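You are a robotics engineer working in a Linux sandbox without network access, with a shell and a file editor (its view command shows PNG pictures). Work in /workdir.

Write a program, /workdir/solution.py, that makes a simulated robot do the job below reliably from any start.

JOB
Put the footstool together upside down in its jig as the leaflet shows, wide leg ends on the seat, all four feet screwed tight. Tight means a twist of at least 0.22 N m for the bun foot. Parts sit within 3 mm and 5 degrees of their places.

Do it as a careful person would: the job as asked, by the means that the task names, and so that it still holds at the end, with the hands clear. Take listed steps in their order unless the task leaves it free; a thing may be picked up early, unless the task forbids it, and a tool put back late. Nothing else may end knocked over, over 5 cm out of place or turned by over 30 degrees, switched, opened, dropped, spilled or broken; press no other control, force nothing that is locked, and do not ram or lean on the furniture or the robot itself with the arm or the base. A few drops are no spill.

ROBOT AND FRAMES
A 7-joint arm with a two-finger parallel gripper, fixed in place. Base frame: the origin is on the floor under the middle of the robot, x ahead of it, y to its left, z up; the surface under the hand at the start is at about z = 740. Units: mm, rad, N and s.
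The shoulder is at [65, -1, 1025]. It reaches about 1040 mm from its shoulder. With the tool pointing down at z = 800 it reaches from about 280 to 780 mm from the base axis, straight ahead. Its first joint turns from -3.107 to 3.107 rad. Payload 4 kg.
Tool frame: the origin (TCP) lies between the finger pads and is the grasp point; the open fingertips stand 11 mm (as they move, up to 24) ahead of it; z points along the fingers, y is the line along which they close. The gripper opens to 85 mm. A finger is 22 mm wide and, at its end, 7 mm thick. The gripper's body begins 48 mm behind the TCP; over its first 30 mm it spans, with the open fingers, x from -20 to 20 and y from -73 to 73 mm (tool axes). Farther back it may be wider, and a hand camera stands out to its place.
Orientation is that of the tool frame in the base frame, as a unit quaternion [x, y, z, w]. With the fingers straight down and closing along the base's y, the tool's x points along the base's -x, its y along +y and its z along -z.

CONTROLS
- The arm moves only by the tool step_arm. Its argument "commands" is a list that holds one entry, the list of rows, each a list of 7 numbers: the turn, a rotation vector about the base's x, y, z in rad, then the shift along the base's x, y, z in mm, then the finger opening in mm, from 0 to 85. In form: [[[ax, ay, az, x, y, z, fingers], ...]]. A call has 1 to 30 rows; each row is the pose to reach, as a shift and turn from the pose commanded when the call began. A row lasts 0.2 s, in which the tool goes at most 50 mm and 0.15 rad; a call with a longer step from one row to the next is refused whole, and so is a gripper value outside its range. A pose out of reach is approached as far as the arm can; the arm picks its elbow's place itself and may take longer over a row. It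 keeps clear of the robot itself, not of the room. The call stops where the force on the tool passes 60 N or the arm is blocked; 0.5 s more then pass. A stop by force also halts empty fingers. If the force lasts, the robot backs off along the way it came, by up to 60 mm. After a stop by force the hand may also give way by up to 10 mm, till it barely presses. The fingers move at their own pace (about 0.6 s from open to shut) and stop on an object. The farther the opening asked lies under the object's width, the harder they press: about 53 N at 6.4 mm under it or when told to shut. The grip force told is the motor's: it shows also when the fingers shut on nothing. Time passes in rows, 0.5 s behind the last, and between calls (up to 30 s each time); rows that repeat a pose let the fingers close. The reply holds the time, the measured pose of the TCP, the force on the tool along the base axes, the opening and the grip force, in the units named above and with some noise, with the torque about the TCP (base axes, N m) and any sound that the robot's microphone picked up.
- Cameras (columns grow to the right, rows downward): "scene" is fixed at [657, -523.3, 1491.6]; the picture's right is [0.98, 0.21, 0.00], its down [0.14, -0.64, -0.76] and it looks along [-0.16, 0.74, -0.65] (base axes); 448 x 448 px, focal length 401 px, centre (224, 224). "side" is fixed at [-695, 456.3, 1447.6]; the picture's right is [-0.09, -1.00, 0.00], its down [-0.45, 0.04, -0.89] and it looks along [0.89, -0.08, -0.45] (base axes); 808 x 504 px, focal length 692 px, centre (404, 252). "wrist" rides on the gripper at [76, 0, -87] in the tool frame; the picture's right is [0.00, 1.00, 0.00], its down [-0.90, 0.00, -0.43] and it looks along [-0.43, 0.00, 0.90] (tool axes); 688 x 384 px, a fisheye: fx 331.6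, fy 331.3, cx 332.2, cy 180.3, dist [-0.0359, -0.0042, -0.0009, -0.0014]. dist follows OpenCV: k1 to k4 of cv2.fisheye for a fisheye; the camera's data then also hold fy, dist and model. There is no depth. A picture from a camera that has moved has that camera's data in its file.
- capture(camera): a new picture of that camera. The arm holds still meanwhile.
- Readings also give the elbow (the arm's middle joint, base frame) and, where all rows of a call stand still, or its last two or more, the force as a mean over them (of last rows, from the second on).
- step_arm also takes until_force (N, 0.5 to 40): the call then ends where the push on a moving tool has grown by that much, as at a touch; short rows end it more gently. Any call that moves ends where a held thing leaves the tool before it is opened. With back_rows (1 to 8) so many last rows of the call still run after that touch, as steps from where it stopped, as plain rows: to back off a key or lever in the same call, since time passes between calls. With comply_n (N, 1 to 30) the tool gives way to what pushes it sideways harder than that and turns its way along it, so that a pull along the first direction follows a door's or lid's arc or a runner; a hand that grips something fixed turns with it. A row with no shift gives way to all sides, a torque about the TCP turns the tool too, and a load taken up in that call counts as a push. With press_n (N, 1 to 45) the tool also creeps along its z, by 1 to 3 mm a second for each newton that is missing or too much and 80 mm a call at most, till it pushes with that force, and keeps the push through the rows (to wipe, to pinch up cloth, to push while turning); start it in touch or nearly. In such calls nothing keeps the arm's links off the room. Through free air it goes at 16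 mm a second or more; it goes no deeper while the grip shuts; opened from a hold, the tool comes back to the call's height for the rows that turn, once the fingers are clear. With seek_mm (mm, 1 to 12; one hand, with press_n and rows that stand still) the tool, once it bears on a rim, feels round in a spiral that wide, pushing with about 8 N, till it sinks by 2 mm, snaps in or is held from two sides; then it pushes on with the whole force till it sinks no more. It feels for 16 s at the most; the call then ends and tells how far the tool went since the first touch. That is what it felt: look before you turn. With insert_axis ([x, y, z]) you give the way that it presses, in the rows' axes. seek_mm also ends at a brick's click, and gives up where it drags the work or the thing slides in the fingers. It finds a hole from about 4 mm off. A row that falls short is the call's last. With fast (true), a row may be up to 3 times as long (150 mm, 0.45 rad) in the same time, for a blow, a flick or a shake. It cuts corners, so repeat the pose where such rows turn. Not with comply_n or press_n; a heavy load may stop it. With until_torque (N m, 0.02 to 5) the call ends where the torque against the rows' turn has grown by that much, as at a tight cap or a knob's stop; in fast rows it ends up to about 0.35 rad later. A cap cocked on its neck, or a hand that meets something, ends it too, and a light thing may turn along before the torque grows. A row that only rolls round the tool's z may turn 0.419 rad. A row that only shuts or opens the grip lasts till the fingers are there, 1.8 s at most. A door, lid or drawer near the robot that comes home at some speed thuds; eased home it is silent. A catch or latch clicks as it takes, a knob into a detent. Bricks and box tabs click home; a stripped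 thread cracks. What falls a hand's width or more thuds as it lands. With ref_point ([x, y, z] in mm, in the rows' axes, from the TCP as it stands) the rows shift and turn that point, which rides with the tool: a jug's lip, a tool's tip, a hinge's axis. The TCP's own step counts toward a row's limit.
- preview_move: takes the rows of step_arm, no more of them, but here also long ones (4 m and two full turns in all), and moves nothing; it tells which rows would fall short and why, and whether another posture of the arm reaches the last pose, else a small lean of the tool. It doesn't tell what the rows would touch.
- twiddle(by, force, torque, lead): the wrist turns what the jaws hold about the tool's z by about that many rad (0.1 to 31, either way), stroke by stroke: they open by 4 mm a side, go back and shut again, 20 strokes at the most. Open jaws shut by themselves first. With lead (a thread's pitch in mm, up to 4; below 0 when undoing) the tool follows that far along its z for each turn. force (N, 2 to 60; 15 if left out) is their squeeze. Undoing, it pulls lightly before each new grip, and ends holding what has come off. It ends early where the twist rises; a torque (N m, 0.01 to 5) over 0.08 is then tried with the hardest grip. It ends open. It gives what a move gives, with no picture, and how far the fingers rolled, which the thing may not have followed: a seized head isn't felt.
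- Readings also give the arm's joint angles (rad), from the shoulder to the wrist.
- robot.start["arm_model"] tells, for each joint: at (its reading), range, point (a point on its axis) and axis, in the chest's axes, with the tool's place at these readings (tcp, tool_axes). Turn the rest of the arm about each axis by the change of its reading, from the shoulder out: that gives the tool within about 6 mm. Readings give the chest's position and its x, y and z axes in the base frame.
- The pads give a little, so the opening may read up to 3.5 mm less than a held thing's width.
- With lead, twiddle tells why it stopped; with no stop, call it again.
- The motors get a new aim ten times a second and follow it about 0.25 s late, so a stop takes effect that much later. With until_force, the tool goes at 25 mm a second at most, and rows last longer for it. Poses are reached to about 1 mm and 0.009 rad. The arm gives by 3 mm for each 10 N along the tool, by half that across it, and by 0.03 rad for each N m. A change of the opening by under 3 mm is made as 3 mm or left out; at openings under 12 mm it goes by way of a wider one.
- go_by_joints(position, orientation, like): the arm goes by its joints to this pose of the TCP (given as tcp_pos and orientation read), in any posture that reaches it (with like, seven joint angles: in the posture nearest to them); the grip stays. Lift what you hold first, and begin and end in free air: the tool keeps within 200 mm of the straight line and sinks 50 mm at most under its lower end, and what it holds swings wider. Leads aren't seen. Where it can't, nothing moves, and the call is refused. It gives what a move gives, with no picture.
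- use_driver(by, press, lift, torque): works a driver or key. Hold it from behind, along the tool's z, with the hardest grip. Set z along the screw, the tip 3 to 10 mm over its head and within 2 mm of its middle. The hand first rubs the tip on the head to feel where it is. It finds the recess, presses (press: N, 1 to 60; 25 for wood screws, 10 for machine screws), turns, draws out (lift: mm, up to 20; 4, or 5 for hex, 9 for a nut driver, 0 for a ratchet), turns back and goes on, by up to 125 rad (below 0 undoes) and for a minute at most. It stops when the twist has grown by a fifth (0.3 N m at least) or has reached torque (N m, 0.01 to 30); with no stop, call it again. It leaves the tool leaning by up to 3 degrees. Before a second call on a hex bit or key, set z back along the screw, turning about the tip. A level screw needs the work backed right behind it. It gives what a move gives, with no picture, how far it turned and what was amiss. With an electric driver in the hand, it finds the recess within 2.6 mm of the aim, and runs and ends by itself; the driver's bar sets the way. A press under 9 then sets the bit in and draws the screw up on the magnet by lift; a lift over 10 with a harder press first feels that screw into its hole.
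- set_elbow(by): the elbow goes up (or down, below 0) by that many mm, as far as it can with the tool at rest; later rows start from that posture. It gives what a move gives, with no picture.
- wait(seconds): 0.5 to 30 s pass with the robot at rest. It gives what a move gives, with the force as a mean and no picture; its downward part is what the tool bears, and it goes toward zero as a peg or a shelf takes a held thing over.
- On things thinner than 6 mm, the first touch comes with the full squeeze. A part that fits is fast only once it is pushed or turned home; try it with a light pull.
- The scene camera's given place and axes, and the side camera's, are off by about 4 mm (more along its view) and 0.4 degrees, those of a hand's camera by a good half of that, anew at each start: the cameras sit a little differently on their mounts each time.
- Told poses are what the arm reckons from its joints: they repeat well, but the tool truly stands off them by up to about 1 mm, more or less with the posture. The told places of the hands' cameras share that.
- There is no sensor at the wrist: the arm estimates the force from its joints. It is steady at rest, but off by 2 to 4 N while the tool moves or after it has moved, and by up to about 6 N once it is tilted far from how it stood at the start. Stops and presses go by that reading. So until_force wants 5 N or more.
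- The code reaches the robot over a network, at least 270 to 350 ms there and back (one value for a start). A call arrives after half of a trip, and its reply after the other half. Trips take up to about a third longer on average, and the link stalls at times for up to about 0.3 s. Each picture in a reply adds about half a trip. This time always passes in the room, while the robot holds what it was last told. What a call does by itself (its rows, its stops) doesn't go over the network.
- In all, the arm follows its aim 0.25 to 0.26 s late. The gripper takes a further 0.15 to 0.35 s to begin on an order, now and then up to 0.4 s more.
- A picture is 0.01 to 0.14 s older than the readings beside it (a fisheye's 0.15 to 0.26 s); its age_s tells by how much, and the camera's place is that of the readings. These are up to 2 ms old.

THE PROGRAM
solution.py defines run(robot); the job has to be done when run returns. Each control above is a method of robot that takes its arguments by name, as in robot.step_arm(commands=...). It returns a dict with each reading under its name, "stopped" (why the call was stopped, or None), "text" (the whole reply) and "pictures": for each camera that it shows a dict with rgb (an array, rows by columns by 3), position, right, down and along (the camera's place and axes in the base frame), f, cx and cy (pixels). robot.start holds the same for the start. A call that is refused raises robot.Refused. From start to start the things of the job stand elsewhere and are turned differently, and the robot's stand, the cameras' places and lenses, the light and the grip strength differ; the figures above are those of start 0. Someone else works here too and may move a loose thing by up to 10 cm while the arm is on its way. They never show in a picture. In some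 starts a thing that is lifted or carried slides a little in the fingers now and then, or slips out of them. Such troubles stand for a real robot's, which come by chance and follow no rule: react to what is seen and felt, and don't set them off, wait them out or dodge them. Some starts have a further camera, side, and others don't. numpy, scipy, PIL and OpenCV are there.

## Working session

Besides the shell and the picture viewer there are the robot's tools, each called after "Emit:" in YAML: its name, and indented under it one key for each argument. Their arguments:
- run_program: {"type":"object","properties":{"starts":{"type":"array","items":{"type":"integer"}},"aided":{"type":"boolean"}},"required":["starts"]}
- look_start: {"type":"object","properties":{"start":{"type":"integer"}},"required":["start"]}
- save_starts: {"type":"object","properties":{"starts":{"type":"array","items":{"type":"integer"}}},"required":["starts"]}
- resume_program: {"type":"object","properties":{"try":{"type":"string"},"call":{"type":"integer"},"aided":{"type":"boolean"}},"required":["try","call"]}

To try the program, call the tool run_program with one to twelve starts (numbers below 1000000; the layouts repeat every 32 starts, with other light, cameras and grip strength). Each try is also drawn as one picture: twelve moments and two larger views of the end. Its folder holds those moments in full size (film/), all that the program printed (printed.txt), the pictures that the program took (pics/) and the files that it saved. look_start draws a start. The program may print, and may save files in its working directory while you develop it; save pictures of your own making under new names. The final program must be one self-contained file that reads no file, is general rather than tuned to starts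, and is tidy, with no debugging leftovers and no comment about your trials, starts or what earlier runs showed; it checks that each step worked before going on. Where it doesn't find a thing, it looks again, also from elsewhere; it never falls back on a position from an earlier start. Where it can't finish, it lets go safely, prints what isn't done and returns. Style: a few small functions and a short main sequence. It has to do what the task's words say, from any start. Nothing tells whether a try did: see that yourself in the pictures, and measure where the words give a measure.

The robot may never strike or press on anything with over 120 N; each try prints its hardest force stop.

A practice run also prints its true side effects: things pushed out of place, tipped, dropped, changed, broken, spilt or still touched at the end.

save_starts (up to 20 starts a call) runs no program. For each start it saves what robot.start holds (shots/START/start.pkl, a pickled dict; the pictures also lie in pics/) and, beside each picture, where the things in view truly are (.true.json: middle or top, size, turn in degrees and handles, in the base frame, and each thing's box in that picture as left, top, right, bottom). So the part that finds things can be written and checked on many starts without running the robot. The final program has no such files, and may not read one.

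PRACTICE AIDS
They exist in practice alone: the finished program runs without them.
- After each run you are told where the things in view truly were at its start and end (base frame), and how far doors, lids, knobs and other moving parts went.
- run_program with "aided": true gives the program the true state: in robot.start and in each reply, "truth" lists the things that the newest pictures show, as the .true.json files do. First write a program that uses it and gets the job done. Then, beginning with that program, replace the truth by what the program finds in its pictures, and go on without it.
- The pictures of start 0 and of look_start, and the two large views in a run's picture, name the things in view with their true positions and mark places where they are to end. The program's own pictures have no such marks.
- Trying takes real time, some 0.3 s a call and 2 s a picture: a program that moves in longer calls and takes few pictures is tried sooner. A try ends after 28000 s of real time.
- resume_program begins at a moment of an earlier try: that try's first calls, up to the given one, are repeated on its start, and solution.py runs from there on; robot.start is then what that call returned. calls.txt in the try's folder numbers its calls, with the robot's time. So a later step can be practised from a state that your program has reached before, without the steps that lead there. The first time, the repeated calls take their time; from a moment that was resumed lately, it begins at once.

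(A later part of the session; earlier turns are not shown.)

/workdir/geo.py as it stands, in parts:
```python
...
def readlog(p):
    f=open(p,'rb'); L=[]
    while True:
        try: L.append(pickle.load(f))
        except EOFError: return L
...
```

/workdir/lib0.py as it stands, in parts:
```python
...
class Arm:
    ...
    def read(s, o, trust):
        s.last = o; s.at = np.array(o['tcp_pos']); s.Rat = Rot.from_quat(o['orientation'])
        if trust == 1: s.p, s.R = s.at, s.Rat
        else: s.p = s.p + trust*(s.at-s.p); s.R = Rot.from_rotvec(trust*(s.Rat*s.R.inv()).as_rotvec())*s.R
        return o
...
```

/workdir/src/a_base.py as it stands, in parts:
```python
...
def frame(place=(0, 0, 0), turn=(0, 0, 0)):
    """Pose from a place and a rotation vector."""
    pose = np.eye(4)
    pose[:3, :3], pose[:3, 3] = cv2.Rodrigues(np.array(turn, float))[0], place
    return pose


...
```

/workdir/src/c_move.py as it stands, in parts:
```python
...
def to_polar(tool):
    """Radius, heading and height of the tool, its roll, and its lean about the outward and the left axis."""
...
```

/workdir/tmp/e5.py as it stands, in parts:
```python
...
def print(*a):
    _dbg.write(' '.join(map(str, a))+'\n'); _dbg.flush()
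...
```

View /workdir/tmp/a.png

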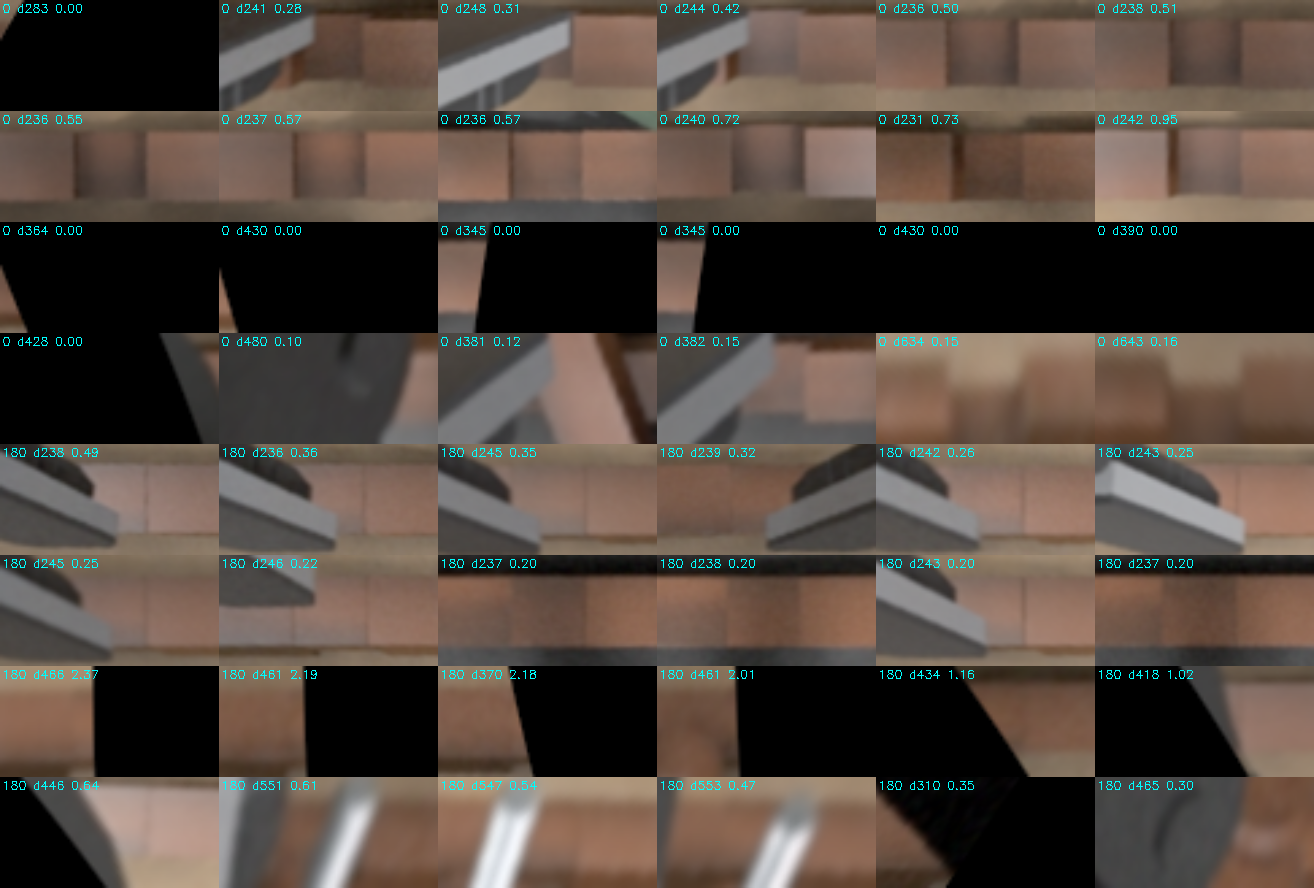

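```bash
cd /workdir && export OMP_NUM_THREADS=1; awk -F'[][ ]' '$2>=400 && $2<=450' runs/012_start17/dbg.txt | grep -v -E "fit |find_parts|close_in" | cut -c1-170; cat > tmp/jj.py <<'E'
exec(open('tmp/vlib.py').read())
def pose_of(o): return frame(o['tcp_pos'],Rotation.from_quat(o['orientation']).as_rotvec())
L=readlog(f'runs/{sys.argv[1]}/log.pkl')
for i in range(int(sys.argv[2]),int(sys.argv[3])+1):
    n,k,o=L[i]
    if n=='refused': print(i,'refused',np.round(k.get('position',0)),np.round(k.get('like',0),2))
    if 'tcp_pos' in o:
        p=to_polar(pose_of(o)); print(i,n[:5],len(k['commands'][0]) if 'commands' in k else '','polar',p[[0,2]].round(),p[[1,3,4,5]].round(2),'j',np.round(o['joint angles'],2),'el',np.round(o['elbow'][2]),*[v[6:60] for kk,v in o.items() if 'out of reach' in kk])
if len(sys.argv)>4: print([j['range'] for j in L[0][2]['arm_model']['joints']] if 'joints' in L[0][2]['arm_model'] else L[0][2]['arm_model'])
E
python tmp/jj.py 012_start17 214 268 r | cut -c1-200; python tmp/jj.py 012_start15 160 250 | cut -c1-200
```

```text
[400 t667] park  -> True (0.3s)
[400 t667] install leg -> False (57.5s)
[400 t667] INSTALL FAILED leg
[401 t667]    TRUTH failed leg [-68. 260. -37.] tilt 94 yaw 147.0
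[401 t667]    TRUTH failed leg [ 82. -79.  55.] tilt 2 yaw 104.0
[401 t667]    TRUTH failed leg [-74. -81. 165.] tilt 2 yaw 75.0
[401 t667]    TRUTH failed leg [-74. -78.  55.] tilt 2 yaw -83.0
[401 t667] plan_grasp leg[209. 404. 770.] up-0.06 q1.00 -> lean 0.43 roll -0.19 pitch -1.20 z 50 open 54 (0.0s)
[403 t670] plan_grasp leg[217. 398. 772.] up-0.09 q0.89 -> lean 0.46 roll -0.20 pitch -1.20 z 50 open 54 (0.0s)
[409 t680] pick leg[209. 404. 770.] up-0.06 q1.00 -> True (2.2s)
[411 t685]    stop: stopped in row 9: the force on the tool changed by as much as was aske [184.4, 360.1, 779.5] [0.9, -0.2, -0.7]
[412 t687]    stop: stopped in row 2: the force on the tool changed by as much as was aske [184.4, 360.3, 779.5] [0.6, -0.3, -0.7]
[413 t688] park  -> True (0.1s)
[413 t688] plan_grasp leg[209. 404. 771.] up-0.06 q1.00 -> lean 0.43 roll -0.19 pitch -1.20 z 50 open 54 (0.0s)
[415 t691] plan_grasp leg[212. 401. 772.] up-0.10 q0.87 -> lean 0.47 roll -0.21 pitch -1.20 z 50 open 54 (0.0s)
[421 t702] pick leg[209. 404. 771.] up-0.06 q1.00 -> True (1.9s)
[423 t707]    stop: stopped in row 9: the force on the tool changed by as much as was aske [183.0, 359.2, 779.9] [1.2, -0.9, -0.8]
[424 t708]    stop: stopped in row 2: the force on the tool changed by as much as was aske [183.0, 360.1, 780.0] [0.7, -0.2, -0.8]
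[425 t710] park  -> True (0.0s)
[425 t710] plan_grasp leg[208. 405. 772.] up-0.06 q1.00 -> lean 0.43 roll -0.19 pitch -1.20 z 50 open 54 (0.0s)
[427 t712] plan_grasp leg[200. 408. 772.] up-0.09 q0.89 -> lean 0.46 roll -0.18 pitch -1.20 z 50 open 54 (0.0s)
[433 t722] pick leg[208. 405. 772.] up-0.06 q1.00 -> True (1.7s)
[435 t727]    stop: stopped in row 8: the force on the tool changed by as much as was aske [184.7, 359.9, 779.5] [-0.3, 1.0, -0.5]
[436 t729]    stop: stopped in row 2: the force on the tool changed by as much as was aske [184.8, 359.9, 779.6] [1.1, 1.1, -0.2]
[437 t730] park  -> True (0.0s)
[437 t730] plan_grasp leg[209. 404. 771.] up-0.06 q1.00 -> lean 0.43 roll -0.19 pitch -1.20 z 50 open 54 (0.0s)
[439 t733] plan_grasp leg[207. 404. 772.] up-0.10 q0.85 -> lean 0.47 roll -0.19 pitch -1.20 z 50 open 54 (0.0s)
[445 t742] pick leg[209. 404. 771.] up-0.06 q1.00 -> True (2.1s)
[447 t748]    stop: stopped in row 8: the force on the tool changed by as much as was aske [184.4, 360.5, 779.4] [0.7, 0.8, -1.1]
[448 t749]    stop: stopped in row 1: the force on the tool changed by as much as was aske [184.6, 360.5, 779.4] [1.3, 0.1, -1.6]
[449 t750] park  -> True (0.0s)
[449 t750] plan_grasp leg[209. 405. 771.] up-0.06 q1.00 -> lean 0.43 roll -0.19 pitch -1.20 z 50 open 54 (0.0s)
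214 step_ 2 polar [422. 983.] [ 0.39 -0.13 -0.11 -0.78] j [ 2.32 -0.5   1.39  2.47  1.72  0.84 -1.87] el 1396.0
216 step_ 11 polar [ 401. 1023.] [ 0.38  1.21 -0.   -0.15] j [ 2.55 -0.91  1.22  1.81  0.96  1.61  0.21] el 1289.0
217 step_ 1 polar [ 401. 1023.] [ 0.38  1.2  -0.   -0.15] j [ 2.55 -0.91  1.22  1.81  0.96  1.61  0.21] el 1289.0
218 step_ 1 polar [ 401. 1023.] [ 0.39  1.2   0.   -0.15] j [ 2.56 -0.9   1.22  1.82  0.96  1.6   0.2 ] el 1290.0
220 step_ 8 polar [ 475. 1051.] [ 0.61 -0.   -0.   -0.15] j [ 2.88 -0.71  1.6   1.53  0.8   1.47 -0.67] el 1349.0
221 step_ 1 polar [ 475. 1051.] [ 0.61 -0.   -0.   -0.15] j [ 2.88 -0.71  1.6   1.53  0.8   1.47 -0.67] el 1349.0
222 step_ 1 polar [ 475. 1052.] [ 0.6  -0.   -0.   -0.15] j [ 2.88 -0.71  1.6   1.53  0.8   1.47 -0.67] el 1349.0
224 step_ 3 polar [ 395. 1012.] [ 0.51 -0.26  0.   -0.  ] j [ 2.7  -0.66  1.61  1.72  0.66  1.43 -0.94] el 1362.0
226 step_ 2 polar [396. 950.] [ 0.51 -0.27  0.    0.  ] j [ 2.74 -0.72  1.7   1.84  0.75  1.28 -1.  ] el 1346.0
228 step_ 8 polar [395. 912.] [ 0.51 -0.26  0.    0.  ] j [ 2.77 -0.76  1.77  1.91  0.81  1.19 -1.05] el 1333.0
230 step_ 1 polar [395. 912.] [ 0.51 -0.26  0.    0.  ] j [ 2.77 -0.76  1.77  1.91  0.81  1.19 -1.05] el 1333.0
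232 step_ 15 polar [ 422. 1070.] [0.39 0.92 0.02 0.01] j [ 2.69 -0.83  1.38  1.48  0.82  1.77  0.13] el 1312.0
233 step_ 1 polar [ 422. 1070.] [0.39 0.92 0.02 0.01] j [ 2.69 -0.84  1.38  1.48  0.82  1.77  0.13] el 1312.0
234 step_ 1 polar [ 424. 1065.] [ 0.39  0.92 -0.    0.  ] j [ 2.68 -0.83  1.39  1.5   0.83  1.76  0.13] el 1312.0
235 step_ 1 polar [ 425. 1065.] [ 0.39  0.92 -0.   -0.  ] j [ 2.68 -0.83  1.39  1.5   0.83  1.76  0.13] el 1312.0
236 step_ 1 polar [ 424. 1065.] [ 0.38  0.92 -0.   -0.  ] j [ 2.68 -0.83  1.39  1.5   0.83  1.75  0.13] el 1313.0
237 step_ 1 polar [ 424. 1065.] [ 0.38  0.92 -0.   -0.  ] j [ 2.68 -0.83  1.39  1.5   0.83  1.75  0.13] el 1313.0
239 step_ 1 polar [ 422. 1065.] [ 0.39  0.91  0.05 -0.07] j [ 2.59 -0.83  1.32  1.57  0.84  1.67  0.1 ] el 1312.0
241 step_ 1 polar [ 422. 1058.] [ 0.39  0.91  0.05 -0.08] j [ 2.59 -0.84  1.32  1.6   0.85  1.65  0.09] el 1310.0
242 step_ 4 polar [ 424. 1043.] [ 0.39  0.92  0.05 -0.09] j [ 2.58 -0.86  1.33  1.65  0.87  1.6   0.08] el 1306.0
244 step_ 1 polar [ 424. 1060.] [ 0.39  0.92  0.04 -0.09] j [ 2.58 -0.83  1.32  1.6   0.85  1.64  0.11] el 1313.0
246 step_ 3 polar [ 424. 1064.] [ 0.38  0.94 -0.2   0.13] j [ 2.9  -0.76  1.65  1.38  0.82  1.88  0.2 ] el 1335.0
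247 step_ 1 polar [ 424. 1064.] [ 0.38  0.94 -0.2   0.13] j [ 2.9  -0.76  1.65  1.38  0.82  1.88  0.2 ] el 1335.0
249 step_ 2 polar [ 422. 1065.] [ 0.37  0.95 -0.34  0.24] j [ 3.06 -0.8   1.76  1.28  0.87  2.05  0.2 ] el 1323.0 (row 2: joint 1, 6 at its end (1 is at the shoulder); 
250 step_ 1 polar [ 422. 1065.] [ 0.37  0.95 -0.34  0.24] j [ 3.06 -0.8   1.76  1.28  0.87  2.05  0.2 ] el 1322.0
251 step_ 1 polar [ 421. 1065.] [ 0.37  0.95 -0.34  0.24] j [ 3.05 -0.8   1.76  1.29  0.87  2.04  0.2 ] el 1323.0 (row 1: joint 1, 6 at its end (1 is at the shoulder); 
252 step_ 1 polar [ 421. 1065.] [ 0.37  0.95 -0.34  0.24] j [ 3.05 -0.8   1.76  1.28  0.87  2.05  0.2 ] el 1323.0
253 step_ 1 polar [ 421. 1064.] [ 0.37  0.95 -0.35  0.24] j [ 3.06 -0.8   1.77  1.29  0.87  2.05  0.19] el 1323.0 (row 1: joint 1, 6 at its end (1 is at the shoulder); 
254 step_ 1 polar [ 421. 1064.] [ 0.37  0.95 -0.35  0.24] j [ 3.06 -0.8   1.77  1.29  0.87  2.05  0.19] el 1322.0
256 step_ 3 polar [ 420. 1064.] [ 0.37  0.95 -0.35  0.24] j [ 3.06 -0.8   1.76  1.29  0.87  2.05  0.19] el 1323.0 (row 1: joint 1, 6 at its end (1 is at the shoulder); 
257 step_ 10 polar [ 418. 1073.] [ 0.37  0.95 -0.35  0.24] j [ 3.06 -0.77  1.79  1.27  0.85  2.05  0.22] el 1330.0 (row 1: joint 1, 6 at its end (1 is at the shoulder); 
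258 step_ 1 polar [ 417. 1082.] [ 0.36  0.96 -0.35  0.24] j [ 3.06 -0.75  1.81  1.26  0.84  2.05  0.25] el 1337.0 (row 1: joint 1, 6 at its end (1 is at the shoulder); 
259 step_ 1 polar [ 417. 1082.] [ 0.36  0.96 -0.35  0.24] j [ 3.06 -0.75  1.81  1.26  0.84  2.05  0.25] el 1337.0
260 step_ 1 polar [ 416. 1090.] [ 0.36  0.96 -0.34  0.24] j [ 3.06 -0.72  1.84  1.24  0.81  2.05  0.28] el 1344.0 (row 1: joint 1, 6 at its end (1 is at the shoulder); 
261 step_ 1 polar [ 416. 1090.] [ 0.36  0.96 -0.35  0.23] j [ 3.06 -0.72  1.84  1.24  0.81  2.05  0.28] el 1345.0
262 step_ 1 polar [ 415. 1092.] [ 0.36  0.96 -0.35  0.23] j [ 3.06 -0.72  1.84  1.24  0.81  2.05  0.28] el 1346.0 (row 1: joint 1, 6 at its end (1 is at the shoulder); 
263 step_ 1 polar [ 415. 1092.] [ 0.36  0.96 -0.35  0.23] j [ 3.06 -0.72  1.84  1.24  0.81  2.05  0.28] el 1346.0
264 step_ 22 polar [542. 892.] [-0.16 -0.88  0.55  0.45] j [ 2.51 -1.23  2.32  0.7   0.21  1.85 -0.94] el 1171.0
265 step_ 8 polar [541. 858.] [-0.16 -0.88  0.55  0.45] j [ 2.49 -1.27  2.32  0.74  0.23  1.79 -0.92] el 1154.0
266 step_ 1 polar [541. 858.] [-0.16 -0.88  0.55  0.45] j [ 2.49 -1.27  2.31  0.74  0.24  1.79 -0.92] el 1154.0
267 step_ 1 polar [541. 858.] [-0.16 -0.88  0.55  0.45] j [ 2.49 -1.27  2.31  0.74  0.24  1.79 -0.92] el 1154.0
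268 step_ 9 polar [540. 956.] [-0.16 -0.52 -0.    0.  ] j [ 2.51 -0.74  2.3   1.31  0.55  1.32 -0.89] el 1338.0
{'at': [0.88767, 0.26389, 0.01763, 1.48807, -0.00454, 1.38981, 2.27277], 'range': [[-3.05433, 3.05433], [-2.19911, 2.19911], [-3.05433, 3.05433], [0.03491, 2.53073], [-3.05433, 3.05433], [-2.04204, 2.
161 step_ 12 polar [620. 768.] [ 1.54  0.81 -0.28  0.27] j [ 1.59  1.3  -0.3   0.56  0.51  1.62  0.58] el 1138.0
163 step_ 1 polar [620. 769.] [ 1.54  0.81 -0.28  0.26] j [ 1.59  1.3  -0.3   0.56  0.51  1.62  0.58] el 1139.0
165 step_ 8 polar [596. 948.] [ 1.52  0.43 -0.23  0.21] j [ 1.54  1.   -0.32  0.63  0.45  1.78  0.25] el 1253.0
166 step_ 1 polar [596. 948.] [ 1.52  0.43 -0.23  0.21] j [ 1.54  1.   -0.32  0.63  0.45  1.78  0.25] el 1253.0
167 step_ 1 polar [596. 948.] [ 1.52  0.43 -0.23  0.21] j [ 1.54  1.   -0.32  0.63  0.45  1.78  0.25] el 1253.0
168 step_ 4 polar [ 530. 1110.] [ 1.52 -0.   -0.    0.  ] j [ 1.35  0.57 -0.36  0.91  0.19  1.7  -0.12] el 1380.0
169 step_ 1 polar [ 530. 1110.] [ 1.52 -0.   -0.    0.  ] j [ 1.35  0.57 -0.36  0.9   0.19  1.7  -0.12] el 1379.0
170 refused [  87.  529. 1110.] [-1.52  0.3   0.    1.3   0.    1.5   0.  ]
171 step_ 1 polar [ 531. 1110.] [ 1.52 -0.   -0.    0.  ] j [ 1.36  0.58 -0.36  0.9   0.2   1.7  -0.12] el 1379.0
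172 step_ 1 polar [ 530. 1110.] [ 1.52  0.   -0.   -0.  ] j [ 1.35  0.57 -0.36  0.91  0.2   1.69 -0.12] el 1381.0
174 step_ 11 polar [ 572. 1051.] [ 0.63  0.    0.   -0.15] j [ 0.57  0.53 -0.12  1.14  0.06  1.32 -0.04] el 1387.0
176 step_ 4 polar [ 423. 1051.] [ 0.59 -0.   -0.   -0.16] j [ 0.48  0.18 -0.12  1.66  0.03  1.14 -0.03] el 1439.0
178 step_ 6 polar [ 690. 1048.] [ 0.66 -0.   -0.   -0.25] j [ 0.63  0.8  -0.11  0.67  0.09  1.42 -0.04] el 1317.0
180 step_ 6 polar [ 636. 1050.] [ 0.27  0.    0.   -0.15] j [ 0.25  0.72 -0.04  0.8   0.03  1.47 -0.01] el 1341.0
182 step_ 12 polar [ 607. 1050.] [ 1.14  0.   -0.   -0.15] j [ 1.03  0.64 -0.25  0.97  0.17  1.4  -0.09] el 1363.0
184 step_ 9 polar [612. 868.] [ 1.56  0.26 -0.09  0.33] j [ 1.56  1.26 -0.26  0.3   0.31  1.92  0.19] el 1153.0
186 step_ 7 polar [505. 879.] [ 1.51  0.33 -0.23  0.65] j [ 1.55  1.18 -0.23  0.62  0.34  2.03  0.18] el 1185.0
188 step_ 2 polar [527. 827.] [ 1.51  0.34 -0.18  0.54] j [ 1.52  1.19 -0.24  0.71  0.33  1.82  0.16] el 1182.0
190 step_ 9 polar [525. 783.] [ 1.51  0.34 -0.19  0.53] j [ 1.52  1.23 -0.24  0.76  0.33  1.73  0.14] el 1166.0
192 step_ 1 polar [525. 782.] [ 1.51  0.34 -0.19  0.53] j [ 1.52  1.23 -0.24  0.76  0.33  1.73  0.14] el 1165.0
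194 step_ 30 polar [554. 892.] [ 1.46 -2.51  0.27 -0.37] j [ 1.32  0.55  0.06  1.77 -0.67  0.6  -1.81] el 1384.0
195 step_ 2 polar [554. 822.] [ 1.46 -2.51  0.27 -0.37] j [ 1.24  0.68 -0.05  1.83 -0.78  0.42 -1.65] el 1352.0
196 step_ 9 polar [554. 784.] [ 1.46 -2.51  0.27 -0.37] j [ 1.2   0.76 -0.12  1.84 -0.83  0.32 -1.57] el 1330.0
197 step_ 1 polar [554. 784.] [ 1.46 -2.51  0.27 -0.37] j [ 1.19  0.76 -0.13  1.84 -0.83  0.32 -1.56] el 1330.0
198 step_ 9 polar [478. 881.] [ 1.34 -2.38  0.5  -0.52] j [ 0.43  0.65 -0.7   2.11 -0.96  0.3  -1.1 ] el 1363.0
200 step_ 2 polar [479. 828.] [ 1.34 -2.39  0.41 -0.43] j [ 0.63  0.7  -0.55  2.09 -0.92  0.23 -1.18] el 1350.0
202 step_ 10 polar [479. 778.] [ 1.34 -2.39  0.41 -0.43] j [ 0.54  0.88 -0.69  2.1  -0.93  0.03 -1.07] el 1294.0
204 step_ 1 polar [479. 779.] [ 1.34 -2.39  0.41 -0.43] j [ 0.54  0.88 -0.68  2.1  -0.93  0.03 -1.07] el 1294.0
206 step_ 30 polar [484. 976.] [ 1.34  0.23  0.23 -1.03] j [ 0.19  0.72 -1.3   2.48 -0.34 -0.67  0.96] el 1345.0
207 step_ 2 polar [487. 903.] [ 1.34  0.24  0.23 -1.03] j [ 0.27  1.34 -1.47  2.53 -0.52 -1.15  1.53] el 1128.0 (row 2: joint 4 at its end (1 is at the shoulder); sho
208 step_ 1 polar [487. 904.] [ 1.34  0.24  0.23 -1.02] j [ 0.27  1.34 -1.47  2.53 -0.51 -1.15  1.53] el 1129.0
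209 step_ 1 polar [487. 893.] [ 1.34  0.24  0.23 -1.02] j [ 0.28  1.4  -1.47  2.53 -0.52 -1.18  1.58] el 1104.0
210 step_ 1 polar [487. 893.] [ 1.34  0.24  0.23 -1.02] j [ 0.28  1.4  -1.47  2.53 -0.52 -1.18  1.58] el 1104.0
211 step_ 1 polar [487. 893.] [ 1.34  0.24  0.23 -1.02] j [ 0.28  1.4  -1.47  2.53 -0.52 -1.18  1.58] el 1104.0 (row 1: joint 4 at its end (1 is at the shoulder); sho
212 step_ 1 polar [487. 893.] [ 1.34  0.24  0.23 -1.02] j [ 0.28  1.4  -1.47  2.53 -0.52 -1.18  1.58] el 1104.0
213 step_ 9 polar [488. 871.] [ 1.34  0.24  0.23 -1.02] j [ 0.28  1.54 -1.48  2.53 -0.48 -1.25  1.68] el 1045.0 (row 6: joint 4 at its end (1 is at the shoulder); sho
214 step_ 11 polar [487. 911.] [ 1.16  0.42  0.41 -0.96] j [-0.07  1.51 -1.66  2.43 -0.79 -0.93  2.05] el 1056.0
215 step_ 1 polar [488. 911.] [ 1.16  0.42  0.41 -0.96] j [-0.07  1.51 -1.66  2.43 -0.79 -0.93  2.05] el 1056.0
216 step_ 1 polar [488. 911.] [ 1.16  0.42  0.41 -0.96] j [-0.07  1.51 -1.66  2.43 -0.79 -0.93  2.05] el 1056.0
217 step_ 1 polar [483. 892.] [ 1.16  0.42  0.41 -0.97] j [-0.07  1.57 -1.61  2.46 -0.7  -0.95  2.04] el 1032.0
218 step_ 8 polar [484. 858.] [ 1.16  0.42  0.42 -0.97] j [-0.08  1.68 -1.53  2.45 -0.6  -0.97  2.08] el 987.0
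219 step_ 2 polar [484. 858.] [ 1.16  0.42  0.41 -0.97] j [-0.08  1.67 -1.53  2.45 -0.6  -0.96  2.08] el 991.0
220 step_ 1 polar [483. 858.] [ 1.16  0.42  0.42 -0.97] j [-0.08  1.67 -1.53  2.45 -0.6  -0.96  2.07] el 991.0
221 step_ 10 polar [495. 957.] [ 1.17  0.26 -0.    0.01] j [ 0.52  1.02 -1.52  1.43 -2.13 -1.61  2.62] el 1252.0
223 step_ 2 polar [496. 894.] [ 1.17  0.26 -0.    0.  ] j [ 0.52  1.1  -1.47  1.53 -2.04 -1.51  2.56] el 1220.0
225 step_ 8 polar [496. 856.] [ 1.17  0.26 -0.    0.  ] j [ 0.52  1.15 -1.43  1.58 -1.99 -1.44  2.53] el 1202.0
227 step_ 1 polar [496. 856.] [ 1.17  0.26 -0.    0.  ] j [ 0.52  1.15 -1.42  1.58 -1.99 -1.44  2.53] el 1202.0
229 step_ 13 polar [ 488. 1066.] [ 0.77  0.   -0.02  0.  ] j [ 0.17  0.86 -1.54  1.21 -2.24 -1.8   2.47] el 1305.0
231 step_ 1 polar [ 488. 1056.] [ 0.77  0.   -0.02  0.  ] j [ 0.16  0.87 -1.54  1.24 -2.24 -1.78  2.46] el 1302.0
232 step_ 4 polar [ 488. 1051.] [ 0.77  0.01 -0.01 -0.  ] j [ 0.15  0.87 -1.54  1.26 -2.24 -1.76  2.46] el 1300.0
233 step_ 3 polar [ 488. 1042.] [ 0.77  0.01 -0.02  0.  ] j [ 0.15  0.88 -1.53  1.28 -2.23 -1.74  2.45] el 1298.0
235 step_ 27 polar [489. 940.] [ 0.77  0.01 -0.02  0.  ] j [ 0.12  1.   -1.46  1.49 -2.14 -1.54  2.36] el 1259.0
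236 step_ 6 polar [489. 922.] [ 0.77  0.01 -0.02  0.  ] j [ 0.12  1.02 -1.44  1.52 -2.12 -1.51  2.35] el 1252.0
237 step_ 3 polar [488. 917.] [ 0.77  0.01 -0.02 -0.01] j [ 0.12  1.02 -1.44  1.54 -2.11 -1.48  2.33] el 1252.0
238 step_ 8 polar [488. 914.] [ 0.77  0.01 -0.02 -0.01] j [ 0.12  1.02 -1.44  1.55 -2.11 -1.48  2.32] el 1250.0
239 step_ 1 polar [488. 915.] [ 0.77  0.   -0.02 -0.01] j [ 0.12  1.02 -1.44  1.54 -2.11 -1.48  2.33] el 1250.0
240 step_ 1 polar [487. 914.] [ 0.77  0.   -0.02 -0.01] j [ 0.12  1.02 -1.44  1.55 -2.11 -1.48  2.32] el 1251.0
241 step_ 4 polar [487. 987.] [ 0.77  0.01 -0.02 -0.01] j [ 0.12  0.93 -1.49  1.42 -2.2  -1.61  2.4 ] el 1283.0
242 step_ 1 polar [487. 987.] [ 0.77  0.   -0.02 -0.01] j [ 0.12  0.93 -1.49  1.42 -2.2  -1.61  2.4 ] el 1282.0
243 step_ 1 polar [489. 983.] [ 0.77  0.01 -0.02 -0.01] j [ 0.12  0.93 -1.49  1.42 -2.2  -1.6   2.4 ] el 1280.0
245 step_ 13 polar [634. 998.] [ 0.42  0.36 -0.    0.  ] j [ 0.16  1.27 -1.96  0.66 -1.45 -2.05  3.06] el 1156.0 (row 8: joint 6, 7 at its end (1 is at the shoulder); 
246 step_ 1 polar [634. 997.] [ 0.42  0.36 -0.    0.  ] j [ 0.16  1.26 -1.96  0.66 -1.45 -2.05  3.07] el 1157.0
247 step_ 4 polar [ 530. 1110.] [ 0.42  0.   -0.   -0.01] j [-0.03  0.97 -1.74  0.9  -1.98 -2.05  2.53] el 1269.0
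248 step_ 1 polar [ 530. 1110.] [ 0.42  0.   -0.   -0.  ] j [-0.03  0.97 -1.74  0.9  -1.98 -2.05  2.54] el 1268.0
249 go_by  polar [ 530. 1110.] [ 0.42 -0.    0.   -0.  ] j [ 0.17  0.59 -0.56  0.91  0.3   1.7  -0.19] el 1375.0
250 step_ 1 polar [ 529. 1110.] [ 0.42 -0.    0.   -0.  ] j [ 0.17  0.59 -0.56  0.91  0.3   1.7  -0.19] el 1376.0
```

```bash
cd /workdir && wc -l src/*.py && cat build.sh && cat src/a_base.py
```

```text
  293 src/a_base.py
  151 src/b_find.py
  217 src/c_move.py
  516 src/d_bench.py
   60 src/z_debug.py
   38 src/z_drop.py
 1275 total
#!/bin/bash
cd /workdir; cat src/a_base.py src/b_find.py src/c_move.py src/d_bench.py > solution.py
[ "$1" = final ] || cat src/z_debug.py >> solution.py
"""Assembles the footstool upside down in its jig: four legs, two stretchers, four screwed-on feet.

Poses are 4x4 matrices in the base frame (mm). The seat's frame has x away from the robot, y to
its left and z up from the cloth. Parts are found by fitting their outlines to the wrist pictures.
"""
from collections import namedtuple
from contextlib import suppress
from itertools import product

import cv2
import numpy as np
from scipy.spatial.transform import Rotation

UP = np.array([0.0, 0.0, 1.0])
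WOOD, DARK, GREEN = range(3)


# ---------------------------------------------------------------- geometry

def frame(place=(0, 0, 0), turn=(0, 0, 0)):
    """Pose from a place and a rotation vector."""
    pose = np.eye(4)
    pose[:3, :3], pose[:3, 3] = cv2.Rodrigues(np.array(turn, float))[0], place
    return pose


def carry(pose, points):
    return np.asarray(points, float) @ pose[:3, :3].T + pose[:3, 3]


def within(pose, points):
    return (np.asarray(points, float) - pose[:3, 3]) @ pose[:3, :3]


def raised(pose, height):
    return frame(height * UP) @ pose


def turn_between(start, end):
    return Rotation.from_matrix(end[:3, :3] @ start[:3, :3].T).as_rotvec()


def apart(start, end):
    """Distance and angle between two poses."""
    return np.linalg.norm(end[:3, 3] - start[:3, 3]), np.linalg.norm(turn_between(start, end))


def close(start, end, distance, angle=np.inf):
    return all(np.less(apart(start, end), (distance, angle)))


def between(start, end, share):
    pose = frame(turn=share * turn_between(start, end)) @ start
    pose[:3, 3] = start[:3, 3] + share * (end[:3, 3] - start[:3, 3])
    return pose


def unit(vectors):
    return vectors / (np.linalg.norm(vectors, axis=-1, keepdims=True) + 1e-9)


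def level(angle):
    return np.stack([np.cos(angle), np.sin(angle), 0 * angle], -1)


def wrap(angle):
    return (angle + np.pi) % (2 * np.pi) - np.pi


def lattice(*axes):
    return np.stack(np.meshgrid(*axes), -1).reshape(-1, len(axes)).astype(float)


def span(low, high, step):
    return np.linspace(low, high, int(np.ceil((high - low) / step)) + 1)


def fourfold(points):
    return np.vstack([carry(frame(turn=k * np.pi / 2 * UP), points) for k in range(4)])


# ---------------------------------------------------------------- shapes of the parts

class Shape:
    """A part's surface (rows of a point and its normal), the marks on it, and a test for its inside."""

    def __init__(self, name, skin, marks, contains):
        self.name, self.skin, self.marks, self.contains = name, skin, marks, contains
        points = np.vstack([skin[:, :3], skin[:, :3] * (1, 0.2, 1)])
        self.bulk = points[np.unique(np.round(points / 7), axis=0, return_index=True)[1]]


def ring(centre, radius, facing, tone, count=16):
    """A flat circle on a face, with the given tone inside (outside for a negative radius)."""
    spokes = level(np.arange(count) * 2 * np.pi / count)
    return np.column_stack([centre + abs(radius) * spokes, np.sign(radius) * spokes,
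                            np.tile([0, 0, facing, tone], (count, 1))])


def turned(name, profile, marks):
    """A part turned about z, from (height, radius) pairs."""
    heights, radii = np.array(profile, float).T
    slopes = np.arctan2(-np.diff(radii), np.diff(heights))
    rows = [(h, r, a) for h, r, before, after
            in zip(heights, radii, [-1.5, *slopes], [*slopes, 1.5])
            for a in np.arange(before, after, 0.22)]
    rows += [(h, np.interp(h, heights, radii), slope)
             for low, high, slope in zip(heights, heights[1:], slopes)
             for h in span(low, high, 3)[1:-1]]
    skin = []
    for k, (h, r, slope) in enumerate(rows):
        spokes = level((np.arange(40) + 0.38 * k) * np.pi / 20)
        skin.append(np.hstack([r * spokes + h * UP, np.cos(slope) * spokes + np.sin(slope) * UP]))

    def contains(points):
        radius = np.interp(points[..., 2], heights + np.linspace(0.3, -0.3, len(heights)), radii, 0, 0)
        return np.hypot(points[..., 0], points[..., 1]) < radius - 0.4
    return Shape(name, np.vstack(skin), np.vstack(marks), contains)


def bar(name, half, marks):
    """A box along x with the given half sizes."""
    skin = []
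    for along, a, b in ((0, 1, 2), (1, 2, 0), (2, 0, 1)):
        stations = span(-half[along], half[along], 3)[1:-1]
        for station, angle in product(stations, np.arange(0.08, 2 * np.pi, np.pi / 20)):
            row = np.zeros(6)
            row[[3 + a, 3 + b]] = np.cos(angle), np.sin(angle)
            row[:3] = np.sign(row[3:]) * half
            row[along] = station
            skin.append(row)
    return Shape(name, np.array(skin), np.vstack(marks),
                 lambda points: (abs(points) < np.array(half) - 0.3).all(-1))


def cloth_edge(half=106.0, corner=20.0):
    """The line between the seat's dark cloth and its green rim."""
    straight = half - corner
    side = [(half, y, 0, -1, 0, 0) for y in span(-straight, straight, 5)]
    side += [(*(corner * way + [straight, straight, 0]), *-way) for way in level(span(0.2, 1.4, 0.3))]
    edge = fourfold(np.reshape(side, (-1, 3))).reshape(-1, 6)
    return Shape("seat", np.zeros((0, 6)), np.column_stack([edge, np.tile([0, 0, 1, GREEN], (len(edge), 1))]),
                 lambda points: points[..., 2] < -1e9)


LEG = turned("leg", [(-55, 18.3), (-37.5, 18.5), (-32, 13.3), (-27.5, 16.6), (-22.5, 13.3), (-9, 19.4),
                     (-6, 19.7), (-3, 19.3), (26, 11.8), (30, 12.3), (33.5, 15), (38.5, 11.9),
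                     (42.5, 14.8), (55, 14.8)],
             [ring(55 * UP, 4.4, 1, DARK), ring(-55 * UP, 4.4, -1, DARK)])
FOOT = turned("foot", [(-14, 19), (-12, 20.1), (-1, 20.8), (3, 20.8), (7, 19.7), (10.5, 17), (13, 12.5)],
              [ring(14 * UP, -11, 1, WOOD, 32), ring(-14 * UP, 4.4, -1, DARK)])
STRETCHER = bar("stretcher", (125.5, 12.7, 8),
                [ring((x, 0, 8 * side), 4.5, side, DARK) for x in (-109.5, 109.5) for side in (-1, 1)])
SEAT = cloth_edge()

SEAT_HEIGHT, ROD, ROD_TIP = 808.0, 78.0, 140.0
JIG = np.vstack([fourfold(lattice([116], span(-116, 116, 8), [0, -18, -36])),           # the seat's rim
                 fourfold(lattice([129], [-87, -76, -64, -53, 53, 64, 76, 87], [-26, -41])),  # fences
                 fourfold(lattice([ROD], [ROD], span(0, ROD_TIP, 7))),                   # rods
                 lattice([-70, 50], [220, 320], [-41, -49])])                            # pegs


# ---------------------------------------------------------------- pictures

class View:
    """A picture, the pose of its camera, and maps of how wooden, dark and green it is."""

    def __init__(self, picture, mount=np.eye(4), white=1.0):
        self.lens = picture
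        u, _, vt = np.linalg.svd(np.array([picture["right"], picture["down"], picture["along"]]).T)
        self.told = frame(picture["position"])
        self.told[:3, :3] = u @ vt
        self.eye = self.told @ mount
        self.rgb = cv2.GaussianBlur((picture["rgb"] / white).astype(np.float32), (0, 0), 0.7)
        self.hidden = np.zeros(self.rgb.shape[:2], np.float32)
        logs = np.log(self.rgb + 8)
        red, blue, light = logs[..., 0] - logs[..., 1], logs[..., 2] - logs[..., 1], logs.mean(2)
        self.board = np.clip(1.6 - np.hypot(red - 0.2, blue + 0.28) / 0.13, 0, 1)
        self.table = cv2.erode(np.uint8((blue > 0.05) & (blue - red > 0.13) & (light > 3.5)), np.ones((3, 3)))
        self.grey = np.clip(1.5 - np.hypot(red, blue) / 0.12, 0, 1) * (abs(light - 4.05) < 0.85)
        warmth = np.minimum(red + 0.68 * blue, red)
        wood = np.clip(np.minimum(warmth - 0.025, 0.42 - warmth) / 0.07, 0, 1)
        green = np.clip((np.minimum(-red, -blue) - 0.02) / 0.07, 0, 1)
        self.tones = np.dstack([wood, -1.5 * light, green])

    def project(self, points, eye=None):
        lens, p = self.lens, within(self.eye if eye is None else eye, points)
        if lens.get("dist") is None:
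            scale = 1 / np.maximum(p[..., 2], 1)
        else:
            radius = np.hypot(p[..., 0], p[..., 1]) + 1e-9
            angle = np.minimum(np.arctan2(radius, p[..., 2]), 1.5)
            scale = angle * np.polyval([*lens["dist"][::-1], 1], angle * angle) / radius
        focal = [lens["f"], lens.get("fy") or lens["f"]]
        return p[..., :2] * scale[..., None] * focal + [lens["cx"], lens["cy"]]

    def wood(self):
        return np.where(self.hidden > 0, np.float32(np.nan), cv2.blur(self.tones[..., WOOD], (3, 3)))

    def hide(self, points):
        """Leaves out the part of the picture that these points span."""
        hull = cv2.convexHull(self.project(points).round().astype(np.int32))
        cv2.fillConvexPoly(self.hidden, hull, 1)


def sample(image, pixels, border=0):
    """Values of an image at a two-dimensional array of pixel places."""
    return cv2.remap(image, pixels.astype(np.float32), None, cv2.INTER_LINEAR, borderValue=border)


def outline(shape, pose, view):
    """The edges of a part that the camera sees: their points, outward normals and tones."""
    eye = within(pose, view.eye[:3, 3])
    skin, marks = shape.skin, shape.marks
    skin = skin[abs((unit(eye - skin[:, :3]) * skin[:, 3:]).sum(1)) < 0.08]
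    steps = np.outer([-1, 1], np.linspace(2, 10.4, 13) ** 2).reshape(-1, 1, 1)
    skin = skin[~shape.contains(skin[:, :3] + steps * unit(eye - skin[:, :3])).any(0)]
    cells = np.floor(view.project(carry(pose, skin[:, :3])) * np.linalg.norm(eye) / view.lens["f"] / 3)
    skin = skin[np.unique(cells @ (1, 1e4), return_index=True)[1]]
    marks = marks[(unit(eye - marks[:, :3]) * marks[:, 6:9]).sum(1) > 0.3]
    edges = np.vstack([skin, marks[:, :6]])
    return edges[:, :3], edges[:, 3:], np.r_[np.full(len(skin), WOOD), marks[:, 9]].astype(int)


def nearest_edges(view, pixels, normals, tones, reach):
    """For each outline pixel, the distance along its normal to a fitting edge, and its strength."""
    steps = np.arange(-reach - 3, reach + 3.1, 0.5)
    lines = pixels[:, None] + steps[:, None] * normals[:, None]
    rgb, rows = sample(view.rgb, lines), np.arange(len(pixels))
    tone = cv2.blur(sample(view.tones, lines)[rows, :, tones], (3, 1))
    change = np.linalg.norm(rgb[:, 7:-3] - rgb[:, 3:-7], axis=2)[:, 1:-1]
    change /= cv2.blur(rgb.mean(2), (13, 1))[:, 6:-6] + 15
    contrast = np.clip(tone[:, 1:-11] - tone[:, 11:-1], 0, 0.6) / 0.6
    merit = np.sqrt(change) * contrast * np.exp(-0.5 * (steps[6:-6] / reach) ** 2)
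    best = merit.argmax(1)
    near = abs(np.arange(change.shape[1]) - best[:, None]) <= 3
    weights = near * (change / (change * near + 1e-6).max(1, keepdims=True)) ** 4 + 1e-9
    distance = (weights * steps[6:-6]).sum(1) / weights.sum(1)
    return distance, contrast[rows, best] * np.clip(change[rows, best] / 0.12, 0, 1)


def rarity(outward):
    """Weights that let the few edge points of one direction count beside the many of another."""
    weights = (outward @ outward.T > 0.9).sum(1) ** -0.5
    return weights / weights.sum()


def match(shape, pose, view, eye, reach):
    """Pairs the outline's visible points with edges: (points, normals, offsets, strengths, weights)."""
    points, outward, tones = outline(shape, pose, view)
    pixels = view.project(carry(pose, points), eye)
    normals = unit(view.project(carry(pose, points + 0.2 * outward), eye) - pixels)
    seen = sample(view.hidden, (pixels + 2 * normals)[None], 1)[0] < 0.1 if len(points) else np.zeros(0, bool)
    if not seen.any():
        return points[seen], normals[seen], *np.zeros((3, 0))
    distance, strength = nearest_edges(view, pixels[seen], normals[seen], tones[seen], reach)
    return points[seen], normals[seen], (pixels * normals).sum(1)[seen] + distance, strength, rarity(outward)[seen]


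def fit(shape, guess, views, slack, sweeps=(6, 4, 2, 1, 0.5)):
    """Moves a part's pose till its outline lies on the pictures' edges.

    slack gives the expected error of the guess: shift and turn in the part's own axes, and
    optionally of the camera on its mount. Returns the pose, the share of the outline that
    matches, and the camera's correction.
    """
    slack = np.r_[slack, np.zeros(12 - len(slack))]
    free, x = np.flatnonzero(slack), np.zeros(12)

    def poses(values):
        return guess @ frame(values[:3], values[3:6]), frame(values[6:9], values[9:])

    def misses(values, matches):
        pose, mount = poses(values)
        return np.concatenate([(view.project(carry(pose, points), view.eye @ mount) * normals).sum(1) - offsets
                               for view, (points, normals, offsets, *_) in zip(views, matches)])

    pixels_per_mm = views[0].lens["f"] / np.linalg.norm(views[0].eye[:3, 3] - guess[:3, 3])
    for reach in np.ceil(np.array(sweeps) * pixels_per_mm + 1):
        pose, mount = poses(x)
        matches = [match(shape, pose, view, view.eye @ mount, reach) for view in views]
        strength, miss = np.concatenate([m[3] for m in matches]), misses(x, matches)
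        if len(miss) < 12:
            return guess, 0, mount
        slopes = np.array([misses(x + 1e-3 * slack * np.eye(12)[k], matches) - miss for k in free]).T / 1e-3
        step = np.zeros(len(free))
        for scale in (reach, reach / 2, reach / 3, reach / 4):
            weighted = slopes.T * strength / (1 + ((miss + slopes @ step) / scale) ** 2) ** 2
            step = -np.linalg.solve(weighted @ slopes + np.eye(len(free)), weighted @ miss + x[free] / slack[free])
        x[free] += step * slack[free]
    weights = np.concatenate([m[4] for m in matches]) / len(views)
    matched = strength * (abs(misses(x, matches)) < 0.7 + 0.4 * pixels_per_mm)
    return poses(x)[0], weights @ matched / max(weights.sum(), 0.4), poses(x)[1]
```

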